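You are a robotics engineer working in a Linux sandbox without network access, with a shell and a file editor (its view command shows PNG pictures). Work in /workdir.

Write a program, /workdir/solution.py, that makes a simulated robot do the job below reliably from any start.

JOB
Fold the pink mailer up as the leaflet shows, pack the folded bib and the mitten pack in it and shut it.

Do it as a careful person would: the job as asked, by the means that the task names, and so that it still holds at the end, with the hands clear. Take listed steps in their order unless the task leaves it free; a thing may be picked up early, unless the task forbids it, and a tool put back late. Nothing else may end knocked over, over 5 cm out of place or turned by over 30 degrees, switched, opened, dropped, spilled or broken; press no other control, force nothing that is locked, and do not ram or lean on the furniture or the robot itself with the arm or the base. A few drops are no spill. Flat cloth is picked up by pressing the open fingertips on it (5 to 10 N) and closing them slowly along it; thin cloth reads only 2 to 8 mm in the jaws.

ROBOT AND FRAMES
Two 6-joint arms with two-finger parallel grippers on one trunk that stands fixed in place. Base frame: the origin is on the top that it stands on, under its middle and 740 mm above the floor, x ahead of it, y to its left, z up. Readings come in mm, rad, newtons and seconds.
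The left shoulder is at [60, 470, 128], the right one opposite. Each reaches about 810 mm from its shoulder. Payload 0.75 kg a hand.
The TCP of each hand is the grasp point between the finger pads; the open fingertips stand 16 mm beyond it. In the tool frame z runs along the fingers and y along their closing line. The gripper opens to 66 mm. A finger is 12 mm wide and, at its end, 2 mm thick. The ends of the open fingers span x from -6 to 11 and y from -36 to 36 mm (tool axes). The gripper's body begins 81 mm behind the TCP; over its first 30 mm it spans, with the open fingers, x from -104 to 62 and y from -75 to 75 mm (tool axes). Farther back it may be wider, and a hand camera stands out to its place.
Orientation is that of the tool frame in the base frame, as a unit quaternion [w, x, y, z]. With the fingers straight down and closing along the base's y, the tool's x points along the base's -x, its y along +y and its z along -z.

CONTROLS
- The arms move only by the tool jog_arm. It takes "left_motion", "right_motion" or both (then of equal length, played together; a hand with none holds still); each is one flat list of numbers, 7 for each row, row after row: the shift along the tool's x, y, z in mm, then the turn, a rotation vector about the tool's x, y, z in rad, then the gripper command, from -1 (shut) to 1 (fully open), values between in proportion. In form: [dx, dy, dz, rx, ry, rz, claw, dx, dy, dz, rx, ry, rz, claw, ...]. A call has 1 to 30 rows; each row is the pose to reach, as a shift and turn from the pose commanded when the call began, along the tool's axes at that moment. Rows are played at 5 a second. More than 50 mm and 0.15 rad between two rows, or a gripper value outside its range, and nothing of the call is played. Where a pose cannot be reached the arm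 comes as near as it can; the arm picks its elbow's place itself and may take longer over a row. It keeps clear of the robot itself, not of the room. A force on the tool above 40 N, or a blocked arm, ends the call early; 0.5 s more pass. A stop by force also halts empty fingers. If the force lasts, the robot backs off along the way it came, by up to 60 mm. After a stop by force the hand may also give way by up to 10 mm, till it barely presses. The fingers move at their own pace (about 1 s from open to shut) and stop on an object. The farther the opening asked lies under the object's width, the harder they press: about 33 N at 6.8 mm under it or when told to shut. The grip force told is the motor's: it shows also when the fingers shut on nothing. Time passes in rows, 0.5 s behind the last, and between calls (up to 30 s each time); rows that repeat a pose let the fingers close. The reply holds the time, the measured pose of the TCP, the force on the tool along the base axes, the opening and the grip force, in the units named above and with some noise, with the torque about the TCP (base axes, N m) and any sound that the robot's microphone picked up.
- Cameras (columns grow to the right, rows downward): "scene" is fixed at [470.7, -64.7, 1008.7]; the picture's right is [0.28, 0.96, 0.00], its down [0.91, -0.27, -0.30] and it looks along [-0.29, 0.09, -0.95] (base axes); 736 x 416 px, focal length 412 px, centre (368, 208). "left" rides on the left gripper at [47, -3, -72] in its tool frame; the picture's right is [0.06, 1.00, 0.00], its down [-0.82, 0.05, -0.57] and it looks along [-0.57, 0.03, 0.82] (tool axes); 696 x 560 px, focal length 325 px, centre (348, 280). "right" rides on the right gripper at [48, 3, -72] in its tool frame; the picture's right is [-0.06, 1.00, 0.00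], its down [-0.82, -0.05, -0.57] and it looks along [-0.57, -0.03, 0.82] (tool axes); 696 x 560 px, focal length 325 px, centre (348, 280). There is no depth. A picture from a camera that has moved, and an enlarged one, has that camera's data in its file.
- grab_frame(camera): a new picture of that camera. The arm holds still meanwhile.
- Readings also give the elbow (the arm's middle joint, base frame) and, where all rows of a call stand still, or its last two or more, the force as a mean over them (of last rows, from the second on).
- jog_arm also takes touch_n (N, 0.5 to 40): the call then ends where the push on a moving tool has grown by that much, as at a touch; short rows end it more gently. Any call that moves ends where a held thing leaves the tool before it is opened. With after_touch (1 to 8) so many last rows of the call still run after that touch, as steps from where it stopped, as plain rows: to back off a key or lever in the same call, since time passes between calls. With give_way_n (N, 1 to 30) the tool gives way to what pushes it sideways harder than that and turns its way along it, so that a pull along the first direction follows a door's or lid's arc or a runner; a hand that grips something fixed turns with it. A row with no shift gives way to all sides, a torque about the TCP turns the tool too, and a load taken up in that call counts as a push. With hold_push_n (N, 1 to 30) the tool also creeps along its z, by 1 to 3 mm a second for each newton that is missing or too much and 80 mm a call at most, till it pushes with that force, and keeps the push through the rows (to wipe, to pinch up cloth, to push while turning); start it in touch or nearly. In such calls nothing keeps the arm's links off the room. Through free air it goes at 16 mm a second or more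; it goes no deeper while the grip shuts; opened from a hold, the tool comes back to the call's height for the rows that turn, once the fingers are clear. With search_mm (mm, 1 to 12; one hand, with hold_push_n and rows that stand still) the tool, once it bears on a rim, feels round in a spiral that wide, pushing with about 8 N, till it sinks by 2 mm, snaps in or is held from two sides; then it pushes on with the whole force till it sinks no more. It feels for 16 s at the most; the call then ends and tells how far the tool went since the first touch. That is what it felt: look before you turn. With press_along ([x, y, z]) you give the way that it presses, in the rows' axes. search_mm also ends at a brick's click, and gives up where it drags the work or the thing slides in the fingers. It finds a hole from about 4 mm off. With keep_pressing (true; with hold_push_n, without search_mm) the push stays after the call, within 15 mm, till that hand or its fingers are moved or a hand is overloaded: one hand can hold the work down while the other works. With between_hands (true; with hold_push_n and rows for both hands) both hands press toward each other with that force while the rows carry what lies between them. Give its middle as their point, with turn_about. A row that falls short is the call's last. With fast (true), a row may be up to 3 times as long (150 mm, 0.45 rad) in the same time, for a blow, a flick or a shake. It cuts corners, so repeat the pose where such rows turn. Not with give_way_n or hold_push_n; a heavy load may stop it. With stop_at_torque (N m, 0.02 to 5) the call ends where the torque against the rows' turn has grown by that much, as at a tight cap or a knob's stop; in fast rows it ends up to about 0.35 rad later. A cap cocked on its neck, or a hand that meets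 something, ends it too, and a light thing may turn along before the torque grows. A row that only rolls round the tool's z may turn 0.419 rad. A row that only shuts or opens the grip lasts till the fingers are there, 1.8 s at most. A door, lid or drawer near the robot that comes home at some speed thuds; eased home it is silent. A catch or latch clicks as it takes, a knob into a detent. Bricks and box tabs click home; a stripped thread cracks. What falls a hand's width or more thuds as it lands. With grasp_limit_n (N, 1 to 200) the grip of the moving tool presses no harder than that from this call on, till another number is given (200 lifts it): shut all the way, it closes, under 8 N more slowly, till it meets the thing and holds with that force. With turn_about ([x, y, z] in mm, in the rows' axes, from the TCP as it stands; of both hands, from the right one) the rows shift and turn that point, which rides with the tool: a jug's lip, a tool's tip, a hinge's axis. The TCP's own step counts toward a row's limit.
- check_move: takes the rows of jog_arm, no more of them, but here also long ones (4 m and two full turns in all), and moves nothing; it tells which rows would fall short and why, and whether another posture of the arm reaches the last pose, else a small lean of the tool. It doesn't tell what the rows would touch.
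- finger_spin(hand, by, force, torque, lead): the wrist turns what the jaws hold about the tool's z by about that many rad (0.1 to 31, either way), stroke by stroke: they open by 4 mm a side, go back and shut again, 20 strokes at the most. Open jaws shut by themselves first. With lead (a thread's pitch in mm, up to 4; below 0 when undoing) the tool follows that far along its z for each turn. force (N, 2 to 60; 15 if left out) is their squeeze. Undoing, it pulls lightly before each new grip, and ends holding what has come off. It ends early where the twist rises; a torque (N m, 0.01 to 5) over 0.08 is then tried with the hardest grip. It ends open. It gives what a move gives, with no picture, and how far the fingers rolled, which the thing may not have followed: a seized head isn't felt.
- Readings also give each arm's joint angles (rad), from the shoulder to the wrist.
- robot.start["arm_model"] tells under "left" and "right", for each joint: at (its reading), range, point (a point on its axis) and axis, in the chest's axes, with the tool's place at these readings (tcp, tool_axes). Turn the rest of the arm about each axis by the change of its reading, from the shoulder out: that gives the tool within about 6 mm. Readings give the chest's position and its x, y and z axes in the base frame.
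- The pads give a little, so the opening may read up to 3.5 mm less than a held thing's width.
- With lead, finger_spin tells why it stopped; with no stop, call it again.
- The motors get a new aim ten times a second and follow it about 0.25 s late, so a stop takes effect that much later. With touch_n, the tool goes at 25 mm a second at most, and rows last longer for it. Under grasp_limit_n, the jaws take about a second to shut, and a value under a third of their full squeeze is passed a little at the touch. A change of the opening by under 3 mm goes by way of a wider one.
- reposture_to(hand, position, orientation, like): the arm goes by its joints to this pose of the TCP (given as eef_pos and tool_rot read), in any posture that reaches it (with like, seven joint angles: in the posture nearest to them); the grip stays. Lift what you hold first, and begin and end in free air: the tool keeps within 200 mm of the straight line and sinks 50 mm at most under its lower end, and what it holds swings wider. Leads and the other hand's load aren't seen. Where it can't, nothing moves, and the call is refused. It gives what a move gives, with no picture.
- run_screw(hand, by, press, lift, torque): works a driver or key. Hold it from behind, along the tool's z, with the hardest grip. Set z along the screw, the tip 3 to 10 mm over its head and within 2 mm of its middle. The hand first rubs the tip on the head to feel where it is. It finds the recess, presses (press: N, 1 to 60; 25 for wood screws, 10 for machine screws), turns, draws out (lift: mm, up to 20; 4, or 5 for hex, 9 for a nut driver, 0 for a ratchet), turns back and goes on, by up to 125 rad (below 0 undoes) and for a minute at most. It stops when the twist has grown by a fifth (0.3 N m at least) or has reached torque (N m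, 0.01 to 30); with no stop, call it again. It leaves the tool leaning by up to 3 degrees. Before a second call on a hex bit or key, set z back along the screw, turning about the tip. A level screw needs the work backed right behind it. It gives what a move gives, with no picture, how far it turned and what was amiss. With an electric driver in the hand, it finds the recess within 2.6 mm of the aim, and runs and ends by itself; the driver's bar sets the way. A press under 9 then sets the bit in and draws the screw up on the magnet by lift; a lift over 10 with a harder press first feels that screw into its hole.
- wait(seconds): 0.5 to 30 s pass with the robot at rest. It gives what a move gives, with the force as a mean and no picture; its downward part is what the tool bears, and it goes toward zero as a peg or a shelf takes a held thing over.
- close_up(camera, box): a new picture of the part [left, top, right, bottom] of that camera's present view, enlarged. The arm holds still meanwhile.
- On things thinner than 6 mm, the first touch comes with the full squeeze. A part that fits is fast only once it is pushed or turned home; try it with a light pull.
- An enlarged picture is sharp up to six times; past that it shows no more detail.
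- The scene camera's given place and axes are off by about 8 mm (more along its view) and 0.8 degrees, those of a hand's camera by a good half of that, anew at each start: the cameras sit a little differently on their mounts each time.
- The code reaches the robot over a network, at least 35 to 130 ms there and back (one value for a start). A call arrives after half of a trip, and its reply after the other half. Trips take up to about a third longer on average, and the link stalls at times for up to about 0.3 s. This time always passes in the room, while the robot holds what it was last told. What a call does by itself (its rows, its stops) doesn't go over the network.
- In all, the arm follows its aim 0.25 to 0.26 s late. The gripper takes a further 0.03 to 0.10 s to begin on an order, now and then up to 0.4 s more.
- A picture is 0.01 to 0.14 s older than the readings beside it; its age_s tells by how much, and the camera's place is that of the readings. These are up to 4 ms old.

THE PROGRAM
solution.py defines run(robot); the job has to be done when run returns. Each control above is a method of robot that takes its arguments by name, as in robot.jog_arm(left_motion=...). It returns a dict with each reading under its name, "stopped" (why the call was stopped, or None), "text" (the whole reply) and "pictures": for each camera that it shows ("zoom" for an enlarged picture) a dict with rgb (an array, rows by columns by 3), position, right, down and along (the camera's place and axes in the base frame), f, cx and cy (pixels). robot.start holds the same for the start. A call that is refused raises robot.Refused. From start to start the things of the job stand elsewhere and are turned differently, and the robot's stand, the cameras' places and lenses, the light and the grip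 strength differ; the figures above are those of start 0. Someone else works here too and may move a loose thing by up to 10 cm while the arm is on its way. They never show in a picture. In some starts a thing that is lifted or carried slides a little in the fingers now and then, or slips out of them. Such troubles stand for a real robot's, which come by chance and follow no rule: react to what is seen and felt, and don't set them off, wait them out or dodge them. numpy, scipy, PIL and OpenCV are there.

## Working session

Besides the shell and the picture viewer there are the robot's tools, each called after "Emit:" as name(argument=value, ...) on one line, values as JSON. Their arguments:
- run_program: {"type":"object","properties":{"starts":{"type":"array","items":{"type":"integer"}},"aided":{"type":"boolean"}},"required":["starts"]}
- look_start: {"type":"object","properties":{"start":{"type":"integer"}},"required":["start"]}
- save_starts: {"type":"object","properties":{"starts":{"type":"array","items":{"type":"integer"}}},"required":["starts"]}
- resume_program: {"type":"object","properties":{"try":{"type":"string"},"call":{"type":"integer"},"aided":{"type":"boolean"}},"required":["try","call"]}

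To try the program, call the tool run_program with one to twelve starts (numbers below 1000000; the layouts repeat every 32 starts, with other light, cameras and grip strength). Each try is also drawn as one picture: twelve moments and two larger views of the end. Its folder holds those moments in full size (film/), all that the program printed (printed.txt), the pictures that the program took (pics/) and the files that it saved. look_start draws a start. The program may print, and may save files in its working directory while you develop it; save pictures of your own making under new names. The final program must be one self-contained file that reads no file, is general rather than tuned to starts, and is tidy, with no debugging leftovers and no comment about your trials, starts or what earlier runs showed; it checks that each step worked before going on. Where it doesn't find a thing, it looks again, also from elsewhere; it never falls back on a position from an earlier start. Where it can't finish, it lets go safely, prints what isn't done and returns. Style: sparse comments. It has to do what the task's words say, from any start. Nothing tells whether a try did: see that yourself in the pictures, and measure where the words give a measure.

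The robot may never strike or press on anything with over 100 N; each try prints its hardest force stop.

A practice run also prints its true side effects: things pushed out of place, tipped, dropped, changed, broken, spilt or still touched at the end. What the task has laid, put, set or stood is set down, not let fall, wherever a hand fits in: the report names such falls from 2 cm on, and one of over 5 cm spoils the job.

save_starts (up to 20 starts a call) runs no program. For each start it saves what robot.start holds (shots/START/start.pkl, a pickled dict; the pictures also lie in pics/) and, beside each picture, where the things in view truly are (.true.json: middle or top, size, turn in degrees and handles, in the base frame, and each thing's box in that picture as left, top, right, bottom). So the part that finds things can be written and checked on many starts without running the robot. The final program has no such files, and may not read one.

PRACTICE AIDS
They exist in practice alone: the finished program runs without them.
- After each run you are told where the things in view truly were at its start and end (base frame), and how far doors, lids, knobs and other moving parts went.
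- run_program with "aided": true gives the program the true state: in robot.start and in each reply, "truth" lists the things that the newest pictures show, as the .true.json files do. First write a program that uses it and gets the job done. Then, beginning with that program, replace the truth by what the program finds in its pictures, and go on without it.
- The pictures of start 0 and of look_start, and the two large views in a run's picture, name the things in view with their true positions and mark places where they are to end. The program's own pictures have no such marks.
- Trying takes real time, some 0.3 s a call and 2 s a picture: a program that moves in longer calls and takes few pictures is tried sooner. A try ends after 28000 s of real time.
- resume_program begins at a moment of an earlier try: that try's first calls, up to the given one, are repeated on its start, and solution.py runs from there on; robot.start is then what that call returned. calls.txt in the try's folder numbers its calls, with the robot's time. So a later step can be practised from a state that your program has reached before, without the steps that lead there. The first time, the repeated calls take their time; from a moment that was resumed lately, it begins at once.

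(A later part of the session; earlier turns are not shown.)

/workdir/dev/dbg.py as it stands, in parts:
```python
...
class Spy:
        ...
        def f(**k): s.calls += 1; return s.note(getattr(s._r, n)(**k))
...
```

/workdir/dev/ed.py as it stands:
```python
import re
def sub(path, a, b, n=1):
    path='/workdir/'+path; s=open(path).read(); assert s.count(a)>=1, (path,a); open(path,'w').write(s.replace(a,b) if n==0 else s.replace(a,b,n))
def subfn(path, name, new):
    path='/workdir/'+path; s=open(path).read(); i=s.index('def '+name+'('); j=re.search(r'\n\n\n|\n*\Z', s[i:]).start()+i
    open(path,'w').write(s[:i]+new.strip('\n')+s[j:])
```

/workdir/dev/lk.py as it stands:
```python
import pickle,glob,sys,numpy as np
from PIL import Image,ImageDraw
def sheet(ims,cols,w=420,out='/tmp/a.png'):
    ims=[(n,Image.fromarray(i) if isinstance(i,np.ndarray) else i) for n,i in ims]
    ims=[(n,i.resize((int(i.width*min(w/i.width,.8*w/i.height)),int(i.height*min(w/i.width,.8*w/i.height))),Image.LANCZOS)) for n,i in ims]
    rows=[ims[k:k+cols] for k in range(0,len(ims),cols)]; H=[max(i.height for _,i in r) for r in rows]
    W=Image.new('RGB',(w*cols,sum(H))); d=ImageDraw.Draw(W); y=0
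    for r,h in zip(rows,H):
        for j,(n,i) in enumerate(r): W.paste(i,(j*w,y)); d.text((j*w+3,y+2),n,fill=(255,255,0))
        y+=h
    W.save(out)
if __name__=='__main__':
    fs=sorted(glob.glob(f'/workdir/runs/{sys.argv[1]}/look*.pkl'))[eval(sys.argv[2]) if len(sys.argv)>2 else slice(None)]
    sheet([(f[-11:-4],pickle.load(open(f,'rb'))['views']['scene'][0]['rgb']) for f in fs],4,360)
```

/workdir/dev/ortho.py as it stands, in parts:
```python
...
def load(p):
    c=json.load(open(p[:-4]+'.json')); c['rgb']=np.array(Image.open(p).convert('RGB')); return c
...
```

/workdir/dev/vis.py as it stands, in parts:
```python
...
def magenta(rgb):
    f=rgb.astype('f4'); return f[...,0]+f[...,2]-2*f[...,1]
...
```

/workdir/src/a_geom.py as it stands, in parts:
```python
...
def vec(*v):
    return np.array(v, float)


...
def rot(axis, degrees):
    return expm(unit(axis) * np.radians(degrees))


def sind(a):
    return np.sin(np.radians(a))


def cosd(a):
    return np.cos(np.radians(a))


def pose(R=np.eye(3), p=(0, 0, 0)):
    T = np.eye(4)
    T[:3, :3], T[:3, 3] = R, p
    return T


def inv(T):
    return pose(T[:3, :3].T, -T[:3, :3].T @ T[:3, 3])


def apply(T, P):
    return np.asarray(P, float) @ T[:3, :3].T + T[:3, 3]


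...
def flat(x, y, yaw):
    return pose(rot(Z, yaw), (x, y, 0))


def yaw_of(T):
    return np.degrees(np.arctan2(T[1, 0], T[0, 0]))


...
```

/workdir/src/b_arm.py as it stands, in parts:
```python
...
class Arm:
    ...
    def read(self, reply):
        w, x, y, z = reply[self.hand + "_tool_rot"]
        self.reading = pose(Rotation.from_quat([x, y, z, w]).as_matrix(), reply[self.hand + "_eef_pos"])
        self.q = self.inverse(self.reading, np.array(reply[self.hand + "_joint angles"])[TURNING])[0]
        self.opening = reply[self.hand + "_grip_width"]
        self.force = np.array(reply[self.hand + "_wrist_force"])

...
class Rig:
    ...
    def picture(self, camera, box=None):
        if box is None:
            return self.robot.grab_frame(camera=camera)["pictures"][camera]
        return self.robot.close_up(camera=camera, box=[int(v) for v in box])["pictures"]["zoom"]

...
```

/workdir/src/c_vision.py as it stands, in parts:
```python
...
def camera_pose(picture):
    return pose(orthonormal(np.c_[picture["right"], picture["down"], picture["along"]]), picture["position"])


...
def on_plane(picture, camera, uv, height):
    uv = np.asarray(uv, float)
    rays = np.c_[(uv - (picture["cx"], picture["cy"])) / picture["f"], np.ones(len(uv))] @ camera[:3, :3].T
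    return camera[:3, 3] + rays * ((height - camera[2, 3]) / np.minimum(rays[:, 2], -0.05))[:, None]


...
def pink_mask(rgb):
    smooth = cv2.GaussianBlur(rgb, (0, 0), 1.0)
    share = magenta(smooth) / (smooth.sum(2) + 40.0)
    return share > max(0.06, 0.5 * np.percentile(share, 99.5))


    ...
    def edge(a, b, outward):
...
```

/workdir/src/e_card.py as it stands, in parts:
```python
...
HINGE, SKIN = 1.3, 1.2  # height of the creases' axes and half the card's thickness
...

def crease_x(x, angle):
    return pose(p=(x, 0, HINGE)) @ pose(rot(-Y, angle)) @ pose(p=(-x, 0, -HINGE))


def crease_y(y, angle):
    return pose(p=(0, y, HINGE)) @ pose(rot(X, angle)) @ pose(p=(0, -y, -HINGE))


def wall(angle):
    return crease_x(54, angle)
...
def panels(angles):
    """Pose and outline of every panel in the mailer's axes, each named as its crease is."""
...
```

View /tmp/a.png

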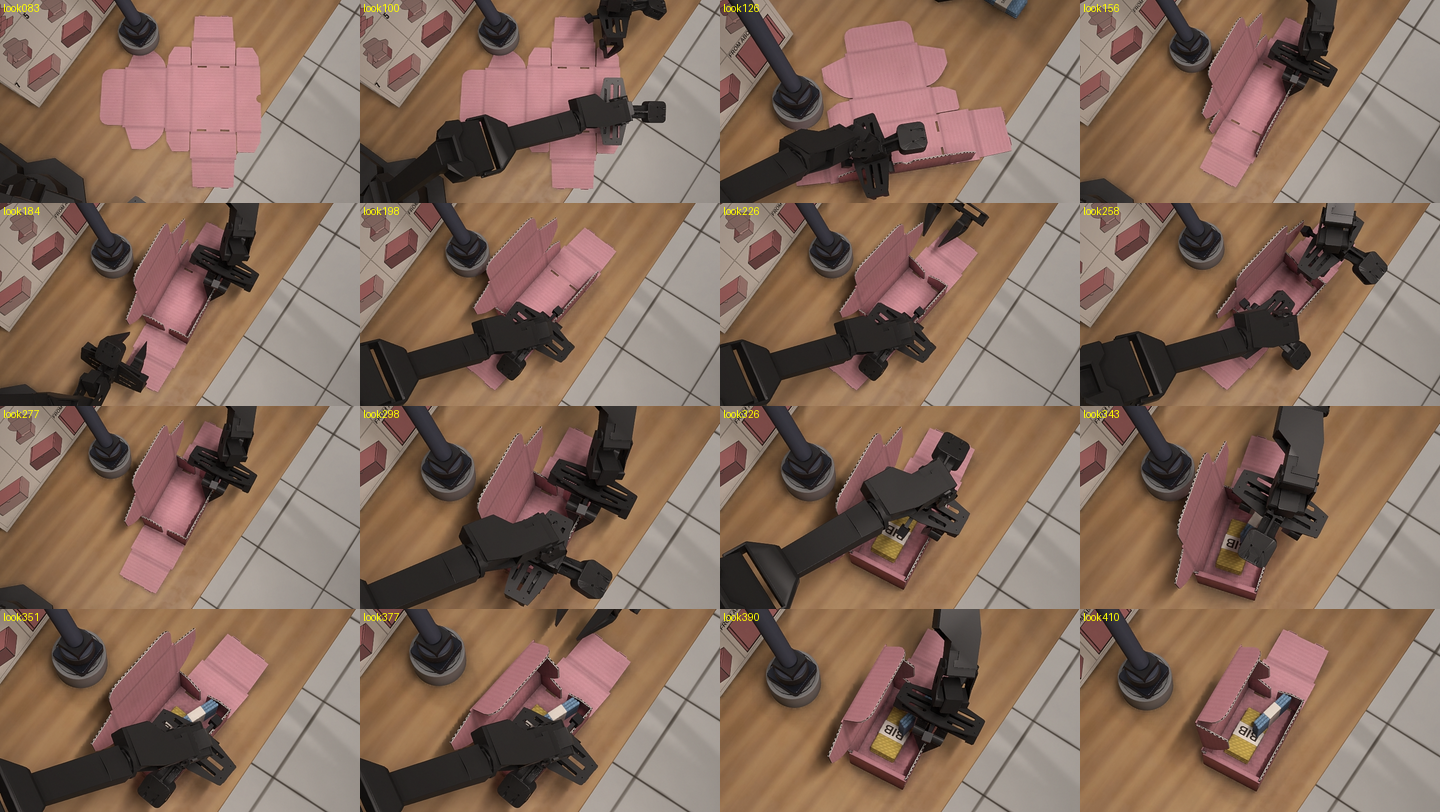

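```bash
cd /workdir; python3 - <<'E'
import sys; sys.path.insert(0,'dev')
from lk import *
L=lambda r,n:pickle.load(open(f'runs/{r}/look{n}.pkl','rb'))
import os
print([f[4:7] for f in sorted(os.listdir('runs/053_start8')) if f.startswith('look')])
a=L('053_start8','272'); b=L('053_start0','265'); c=L('053_start17','271'); d=L('052_start10','282')
sheet([(n,x['views']['scene'][0]['rgb']) for n,x in zip('abcd',(a,b,c,d))],2,700,'/tmp/a.png')
ims=[]
for n in ('143','156','171','236','258','287','299','365','379'):
    x=L('053_start8',n)
    for h in ('left','right'):
        if h in x['views']: ims.append((n+h,x['views'][h][0]['rgb']))
sheet(ims,5,290,'/tmp/b.png')
E
```

```text
['070', '075', '087', '107', '113', '137', '143', '156', '171', '179', '185', '198', '213', '221', '227', '236', '258', '272', '278', '287', '299', '312', '327', '329', '344', '346', '352', '365', '379', '387', '393', '406', '413']
```

View /tmp/a.png

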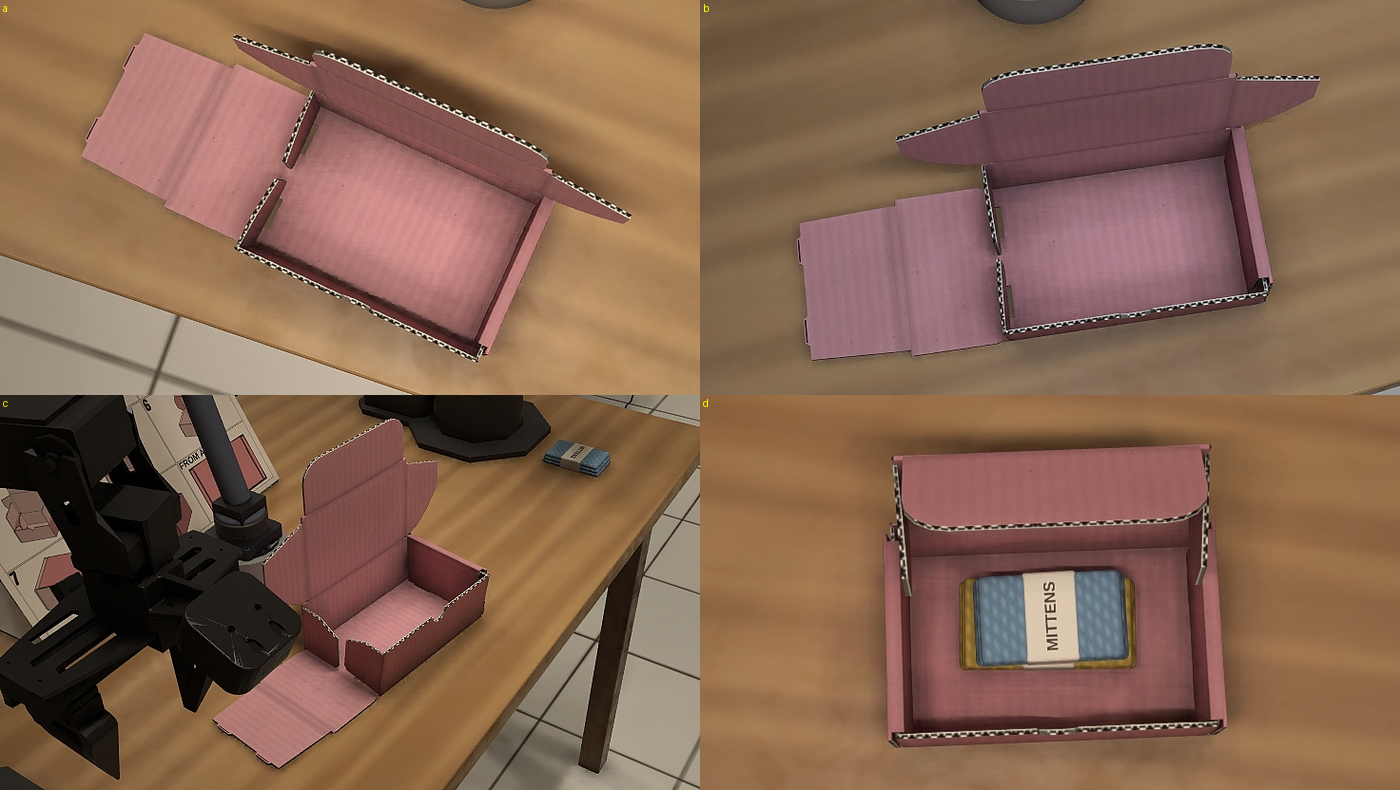

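View /tmp/b.png

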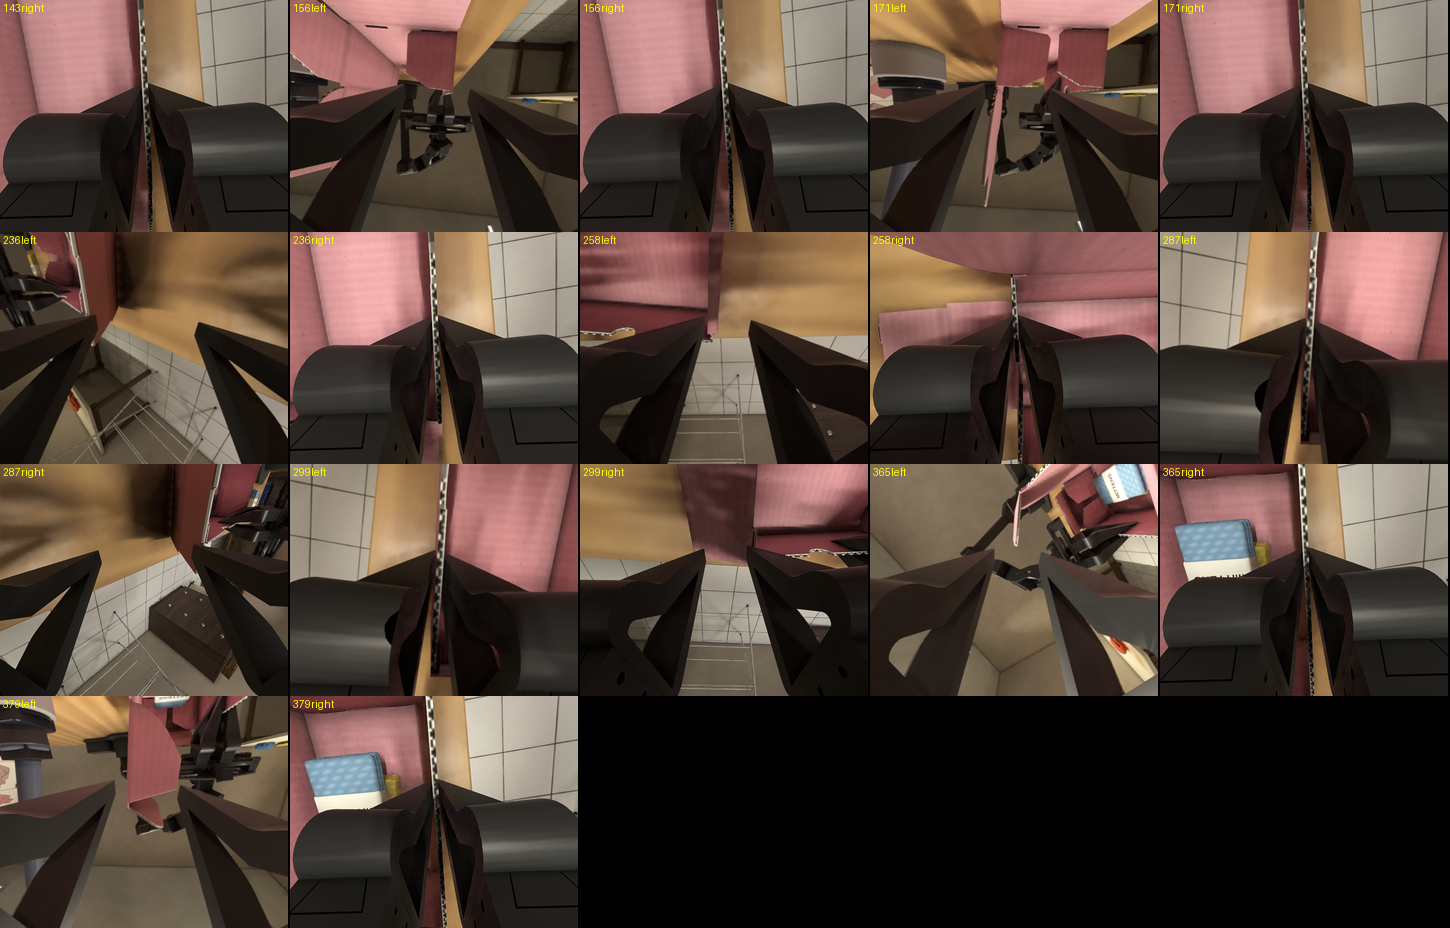

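```bash
cd /workdir; python3 - <<'E'
import sys; sys.path.insert(0,'dev')
from lk import *
ims=[]
for n in range(32):
    s=pickle.load(open(f'shots/{n}/start.pkl','rb')); p=s['pictures']['scene']
    d=np.array(p['position'])-(215,0,0)
    print(n,np.round(p['position']).astype(int),'f',round(p['f']),'dist',round(np.linalg.norm(d)),'tilt',round(np.degrees(np.arccos(d[2]/np.linalg.norm(d)))),'az',round(np.degrees(np.arctan2(d[1],d[0]))),p['rgb'].shape[:2],end=' | ' if n%2==0 else '\n')
    ims.append((str(n),p['rgb']))
sheet(ims,6,240)
E
```

```text
0 [ 471  -65 1009] f 412 dist 1043 tilt 15 az -14 (416, 736) | 1 [365 210 949] f 359 dist 984 tilt 15 az 54 (416, 736)
2 [396 171 983] f 536 dist 1014 tilt 14 az 44 (416, 736) | 3 [ 454  255 1328] f 572 dist 1373 tilt 15 az 47 (416, 736)
4 [ 444  134 1055] f 342 dist 1088 tilt 14 az 30 (416, 736) | 5 [382 202 993] f 509 dist 1027 tilt 15 az 50 (416, 736)
6 [ 556 -454  898] f 523 dist 1062 tilt 32 az -53 (416, 736) | 7 [ 323   91 1066] f 371 dist 1075 tilt 8 az 40 (416, 736)
8 [306  45 996] f 451 dist 1001 tilt 6 az 26 (416, 736) | 9 [ 318  -50 1019] f 433 dist 1025 tilt 6 az -26 (416, 736)
10 [ 368   21 1049] f 477 dist 1060 tilt 8 az 8 (416, 736) | 11 [ 384  226 1011] f 411 dist 1049 tilt 16 az 53 (416, 736)
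12 [ 367 -136  949] f 482 dist 971 tilt 12 az -42 (416, 736) | 13 [ 346   58 1034] f 348 dist 1044 tilt 8 az 24 (416, 736)
14 [244 226 995] f 479 dist 1021 tilt 13 az 83 (416, 736) | 15 [ 466  330 1366] f 502 dist 1428 tilt 17 az 53 (416, 736)
16 [ 560  -89 1021] f 450 dist 1081 tilt 19 az -14 (416, 736) | 17 [ 624 -645  655] f 451 dist 1007 tilt 49 az -58 (416, 736)
18 [ 372   84 1079] f 436 dist 1093 tilt 9 az 28 (416, 736) | 19 [ 246   45 1000] f 402 dist 1001 tilt 3 az 56 (416, 736)
20 [238  97 994] f 338 dist 999 tilt 6 az 77 (416, 736) | 21 [ 367 -322 1073] f 338 dist 1131 tilt 18 az -65 (416, 736)
22 [ 330 -134  999] f 350 dist 1015 tilt 10 az -49 (416, 736) | 23 [ 609  148 1347] f 548 dist 1411 tilt 17 az 21 (416, 736)
24 [371 -38 980] f 437 dist 993 tilt 9 az -14 (416, 736) | 25 [ 375  298 1054] f 330 dist 1107 tilt 18 az 62 (416, 736)
26 [ 519  183 1050] f 395 dist 1108 tilt 19 az 31 (416, 736) | 27 [ 359 -317  999] f 338 dist 1058 tilt 19 az -66 (416, 736)
28 [ 304    1 1043] f 455 dist 1047 tilt 5 az 1 (416, 736) | 29 [505  36 984] f 473 dist 1026 tilt 17 az 7 (416, 736)
30 [349 204 997] f 494 dist 1027 tilt 14 az 57 (416, 736) | 31 [ 319  279 1019] f 348 dist 1062 tilt 16 az 70 (416, 736)
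```

View /tmp/a.png

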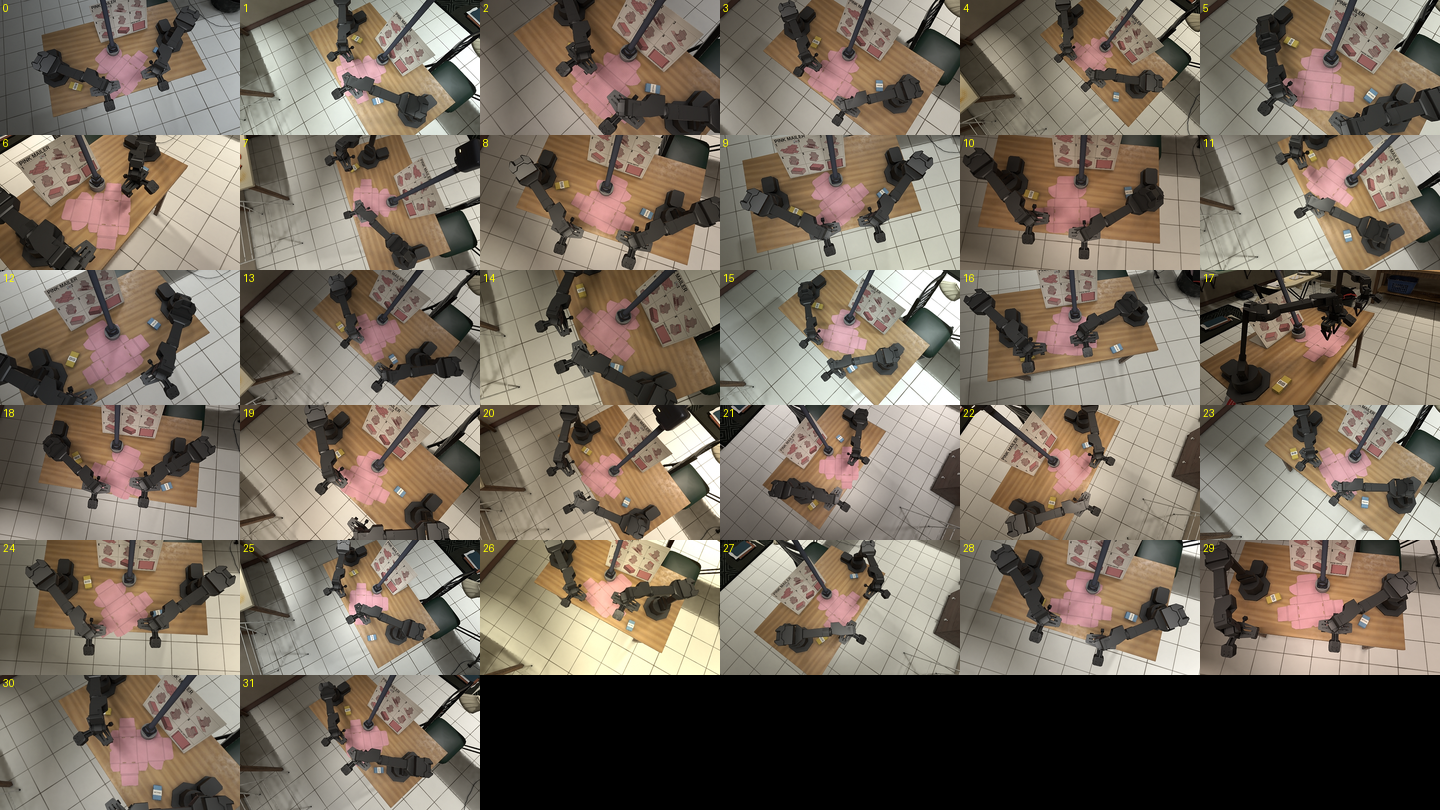

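```bash
cd /workdir; cat > dev/load.py <<'E'
import glob,pickle,sys,time
sys.path.insert(0,'/workdir/dev')
exec(''.join(open(f).read() for f in sorted(glob.glob('/workdir/src/[a-y]_*.py'))))
from lk import sheet
np.set_printoptions(precision=2,suppress=True,linewidth=200)
def note(*a): pass
E
python3 - <<'E'
exec(open('dev/load.py').read())
for n in range(32):
    s=pickle.load(open(f'shots/{n}/start.pkl','rb')); p=s['pictures']['scene']; rgb=cv2.GaussianBlur(p['rgb'].astype('f4'),(0,0),1)
    sh=magenta(rgb)/(rgb.sum(2)+40); ye=(rgb[...,0]-rgb[...,2])/(rgb.sum(2)+40); v=rgb.max(2)
    g=on_plane(p,camera_pose(p),np.argwhere(np.ones_like(sh))[:,::-1],0).reshape(rgb.shape)
    tab=(abs(g[...,0]-170)<130)&(abs(g[...,1])<400); pink=tab&pink_mask(p['rgb']); wood=tab&~pink&(ye>.12); floor=(g[...,0]>480)&(g[...,0]<700)&(abs(g[...,1])<400)&(v>70); arm=tab&~pink&(ye<.08)
    f=lambda m,x,q=(10,50,90):np.percentile(x[m],q) if m.any() else 0
    print(n,'pink',f(pink,sh),'%.2f'%f(pink,ye,50),int(f(pink,v,50)),'wood',f(wood,sh,(50,95)),'%.2f'%f(wood,ye,50),f(wood,v,(5,50)).astype(int),'floor %.2f %.2f %d'%(f(floor,sh,50),f(floor,ye,50),f(floor,v,50)),'arm %.2f'%f(arm,sh,90),f(arm,v,(50,95)).astype(int))
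E
```

```text
0 pink [0.1  0.11 0.12] 0.07 171 wood [-0.01  0.  ] 0.15 [ 93 122] floor -0.01 -0.01 159 arm 0.01 [51 97]
1 pink [0.08 0.09 0.1 ] 0.07 221 wood [-0.03 -0.02] 0.15 [119 173] floor -0.03 0.01 211 arm -0.01 [ 70 188]
2 pink [0.11 0.12 0.13] 0.11 171 wood [0.01 0.02] 0.19 [ 81 127] floor -0.00 0.04 132 arm 0.01 [ 52 105]
3 pink [0.1  0.11 0.12] 0.10 185 wood [-0.    0.01] 0.17 [ 91 136] floor -0.01 0.03 151 arm 0.01 [ 62 135]
4 pink [0.09 0.11 0.11] 0.12 178 wood [-0.01  0.  ] 0.19 [ 91 135] floor -0.02 0.05 149 arm -0.01 [55 85]
5 pink [0.09 0.1  0.11] 0.09 194 wood [-0.02  0.  ] 0.17 [ 85 138] floor -0.02 0.03 135 arm -0.01 [ 50 108]
6 pink [0.1  0.11 0.11] 0.12 197 wood [-0.01  0.02] 0.20 [ 84 158] floor -0.01 0.05 189 arm -0.00 [52 80]
7 pink [0.09 0.11 0.11] 0.10 198 wood [-0.01  0.  ] 0.17 [117 156] floor -0.01 0.03 176 arm 0.00 [59 94]
8 pink [0.1  0.11 0.11] 0.13 207 wood [-0.    0.02] 0.20 [ 82 144] floor -0.01 0.07 147 arm -0.00 [ 67 133]
9 pink [0.1  0.11 0.11] 0.09 184 wood [-0.01  0.  ] 0.16 [100 136] floor -0.03 0.02 198 arm 0.00 [ 57 138]
10 pink [0.11 0.12 0.13] 0.14 177 wood [0.01 0.02] 0.21 [ 81 133] floor -0.01 0.07 172 arm 0.01 [ 49 105]
11 pink [0.09 0.09 0.1 ] 0.10 224 wood [-0.02  0.  ] 0.16 [119 167] floor -0.02 0.03 202 arm -0.01 [ 76 186]
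12 pink [0.11 0.12 0.12] 0.07 167 wood [-0.01  0.01] 0.15 [ 92 121] floor -0.01 0.01 177 arm 0.01 [ 42 148]
13 pink [0.1  0.12 0.12] 0.09 157 wood [-0.    0.01] 0.17 [ 75 111] floor -0.01 0.03 162 arm 0.01 [ 45 136]
14 pink [0.09 0.1  0.11] 0.12 160 wood [-0.02  0.  ] 0.19 [ 70 113] floor -0.03 0.06 168 arm -0.01 [ 46 121]
15 pink [0.08 0.09 0.09] 0.06 215 wood [-0.03 -0.02] 0.15 [ 98 152] floor -0.03 0.00 200 arm -0.01 [ 76 148]
16 pink [0.09 0.11 0.11] 0.09 180 wood [-0.01  0.  ] 0.17 [102 143] floor -0.01 0.02 176 arm 0.00 [52 95]
17 pink [0.09 0.11 0.11] 0.13 193 wood [-0.    0.01] 0.21 [ 85 127] floor -0.02 0.06 173 arm 0.01 [ 32 167]
18 pink [0.11 0.12 0.13] 0.10 192 wood [0.01 0.02] 0.19 [ 77 138] floor -0.00 0.03 168 arm 0.01 [ 51 115]
19 pink [0.1  0.11 0.12] 0.12 221 wood [-0.    0.01] 0.19 [115 164] floor -0.01 0.06 201 arm 0.00 [ 65 140]
20 pink [0.1  0.11 0.11] 0.13 203 wood [-0.    0.02] 0.20 [108 155] floor -0.02 0.07 159 arm -0.00 [ 70 198]
21 pink [0.1  0.12 0.13] 0.11 208 wood [0.01 0.02] 0.17 [109 168] floor 0.00 0.03 176 arm 0.02 [ 59 108]
22 pink [0.09 0.1  0.11] 0.12 218 wood [-0.    0.02] 0.20 [107 163] floor -0.01 0.05 174 arm 0.00 [ 82 172]
23 pink [0.09 0.1  0.1 ] 0.08 216 wood [-0.02 -0.01] 0.16 [130 161] floor -0.02 0.01 208 arm -0.01 [ 71 179]
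24 pink [0.1  0.1  0.11] 0.11 199 wood [-0.01  0.01] 0.19 [ 91 138] floor -0.02 0.04 168 arm -0.01 [66 95]
25 pink [0.09 0.1  0.11] 0.08 234 wood [-0.01 -0.  ] 0.17 [111 161] floor -0.01 0.01 180 arm 0.00 [ 72 143]
26 pink [0.06 0.08 0.08] 0.14 249 wood [-0.03  0.06] 0.22 [ 88 186] floor -0.05 0.08 240 arm -0.03 [ 79 162]
27 pink [0.09 0.1  0.11] 0.10 205 wood [-0.01  0.01] 0.18 [110 150] floor -0.02 0.03 181 arm -0.01 [ 81 158]
28 pink [0.1  0.11 0.12] 0.09 197 wood [-0.    0.01] 0.16 [106 148] floor -0.01 0.03 172 arm 0.00 [ 63 154]
29 pink [0.12 0.12 0.13] 0.12 232 wood [0.01 0.02] 0.20 [129 169] floor 0.01 0.06 204 arm 0.02 [ 75 170]
30 pink [0.1  0.11 0.11] 0.09 183 wood [-0.01 -0.  ] 0.15 [ 93 140] floor -0.02 0.03 137 arm -0.00 [ 46 157]
31 pink [0.1  0.11 0.12] 0.10 185 wood [-0.01  0.01] 0.18 [ 78 128] floor -0.01 0.03 141 arm 0.00 [ 59 132]
```

```bash
cd /workdir; python3 - <<'E'
import sys; sys.path.insert(0,'/workdir/dev')
from ed import *
sub('src/e_card.py','''def crease_x(x, angle):
    return pose(p=(x, 0, HINGE)) @ pose(rot(-Y, angle)) @ pose(p=(-x, 0, -HINGE))


def crease_y(y, angle):
    return pose(p=(0, y, HINGE)) @ pose(rot(X, angle)) @ pose(p=(0, -y, -HINGE))
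''','''def crease_x(x, angle):
    c, s = cosd(angle), sind(angle)
    return vec((c, 0, -s, x - c * x + s * HINGE), (0, 1, 0, 0), (s, 0, c, HINGE - s * x - c * HINGE), (0, 0, 0, 1))


def crease_y(y, angle):
    c, s = cosd(angle), sind(angle)
    return vec((1, 0, 0, 0), (0, c, -s, y - c * y + s * HINGE), (0, s, c, HINGE - s * y - c * HINGE), (0, 0, 0, 1))
''')
E
cat > src/e_look.py <<'E'


# ---------------------------------------------------------------- seeing the mailer

CREASES = [name for name in panels(defaultdict(float)) if name != "base"]
LAYERS = {name: vec(*[[(x, y, HINGE + z, 1) for x, y in outline] for z in (-SKIN, 0, SKIN)])
          for name, (_, outline) in panels(defaultdict(float)).items()}


class Evidence:
    """What a picture tells, pixel by pixel, for the card's faces and for its dashed cut edges."""

    def __init__(self, picture, camera, middle, grain, hidden=()):
        seen = apply(inv(camera), middle)
        scale = seen[2] / picture["f"] / grain
        lens = vec((picture["f"], 0, picture["cx"] - 0.5 / scale), (0, picture["f"], picture["cy"] - 0.5 / scale), (0, 0, 1 / scale))
        self.eye, self.projection, self.area = camera[:3, 3], lens @ inv(camera)[:3], grain ** 2 / 100

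        rgb = cv2.GaussianBlur(picture["rgb"].astype("f4"), (0, 0), 0.8)
        pink = np.clip((magenta(rgb) / (rgb.sum(2) + 40) - 0.035) / 0.04, 0, 1)
        light = np.percentile(rgb[..., 0][pink > 0.5], 90) if pink.max() > 0.5 else 200
        wood = (rgb[..., 0] - rgb[..., 2]) / (rgb.sum(2) + 40) > 0.11
        grey, size = picture["rgb"][..., 1].astype("f4"), np.ones((int(4 * scale ** -1 / grain) | 1,) * 2)
        spots = [cv2.blur(cv2.morphologyEx(grey, kind, size), size.shape) for kind in (cv2.MORPH_TOPHAT, cv2.MORPH_BLACKHAT)]
        dashed = np.clip((np.minimum(*spots) / light - 0.03) / 0.06, 0, 1) * cv2.dilate(pink, size, iterations=2)
        face = (pink - (1 - pink) * (wood | (rgb[..., 1] > 0.55 * light))) * (1 - dashed)
        self.face, self.dashed = (cv2.resize(v, None, fx=scale, fy=scale, interpolation=cv2.INTER_AREA) for v in (face, dashed))
        for points in hidden:
            cv2.fillConvexPoly(self.face, cv2.convexHull(self.corners(np.c_[points, np.ones(len(points))])), 0, shift=3)
        self.edge = self.face + 5 * cv2.GaussianBlur(self.dashed, (0, 0), 0.8)

    def corners(self, P):
        uv = P @ self.projection.T
        return (uv[..., :2] / uv[..., 2:] * 8 + 0.5).astype("i4")

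    def draw(self, layers):
        canvas = np.zeros(self.face.shape, "u1")
        for _, P in sorted(((np.linalg.norm(P[:, :, :3].mean(1) - self.eye, axis=1), P) for P in layers), key=lambda p: -p[0][1]):
            for value, polygon in zip((2, 2, 1), self.corners(P)[::1 if _[0] > _[2] else -1]):
                cv2.fillPoly(canvas, [polygon], value, shift=3)
        return canvas

    def score(self, layers):
        """The area in square centimetres that bears out such a mailer, less that which speaks against it."""
        canvas = self.draw(layers)
        return self.area * (self.face[canvas == 1].sum() + self.edge[canvas == 2].sum())


def shape(x):
    base = flat(*x[:3])
    return [LAYERS[name] @ (base @ T).T for name, (T, _) in panels(dict(zip(CREASES, x[3:]))).items()]
E
cat > dev/v1.py <<'E'
exec(open('/workdir/dev/load.py').read())
def truth_x(d): return np.r_[d['base'][:2,3],yaw_of(d['base']),[d['angles'].get(k,0) for k in CREASES]]
def overlay(e,x,rgb):
    c=e.draw(shape(x)); im=cv2.resize(rgb,c.shape[::-1],interpolation=cv2.INTER_AREA).copy()
    b=cv2.morphologyEx((c>0).astype('u1'),cv2.MORPH_GRADIENT,np.ones((2,2)))>0
    im[b]=(0,255,255); im[c==2]=(0,255,0); return im
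if __name__=='__main__':
    ims=[]
    for r,n in (('053_start8','272'),('053_start21','377'),('053_start17','271'),('052_start10','282')):
        d=pickle.load(open(f'runs/{r}/look{n}.pkl','rb')); p,cam=d['views']['scene']; t=time.time()
        e=Evidence(p,cam,d['base'][:3,3],0.9); x=truth_x(d); t1=time.time()
        for _ in range(20): s=e.score(shape(x))
        print(e.face.shape,t1-t,(time.time()-t1)/20,s,np.maximum(e.face,0).sum()*e.area)
        ims+=[('f',np.dstack([127+127*e.face]*3).astype('u1')),('d',np.dstack([255*e.dashed]*3).astype('u1')),('o',overlay(e,x,p['rgb']))]
    sheet(ims,3,480)
E
python3 dev/v1.py
```

```text
(303, 536) 0.065032958984375 0.0031530380249023436 451.95602 394.93198
(410, 726) 0.046502113342285156 0.002393150329589844 302.2643 308.6576
(487, 861) 0.03931260108947754 0.0031345844268798827 573.2746 582.0101
(251, 443) 0.03717970848083496 0.0021804332733154296 226.55733 234.4378
```

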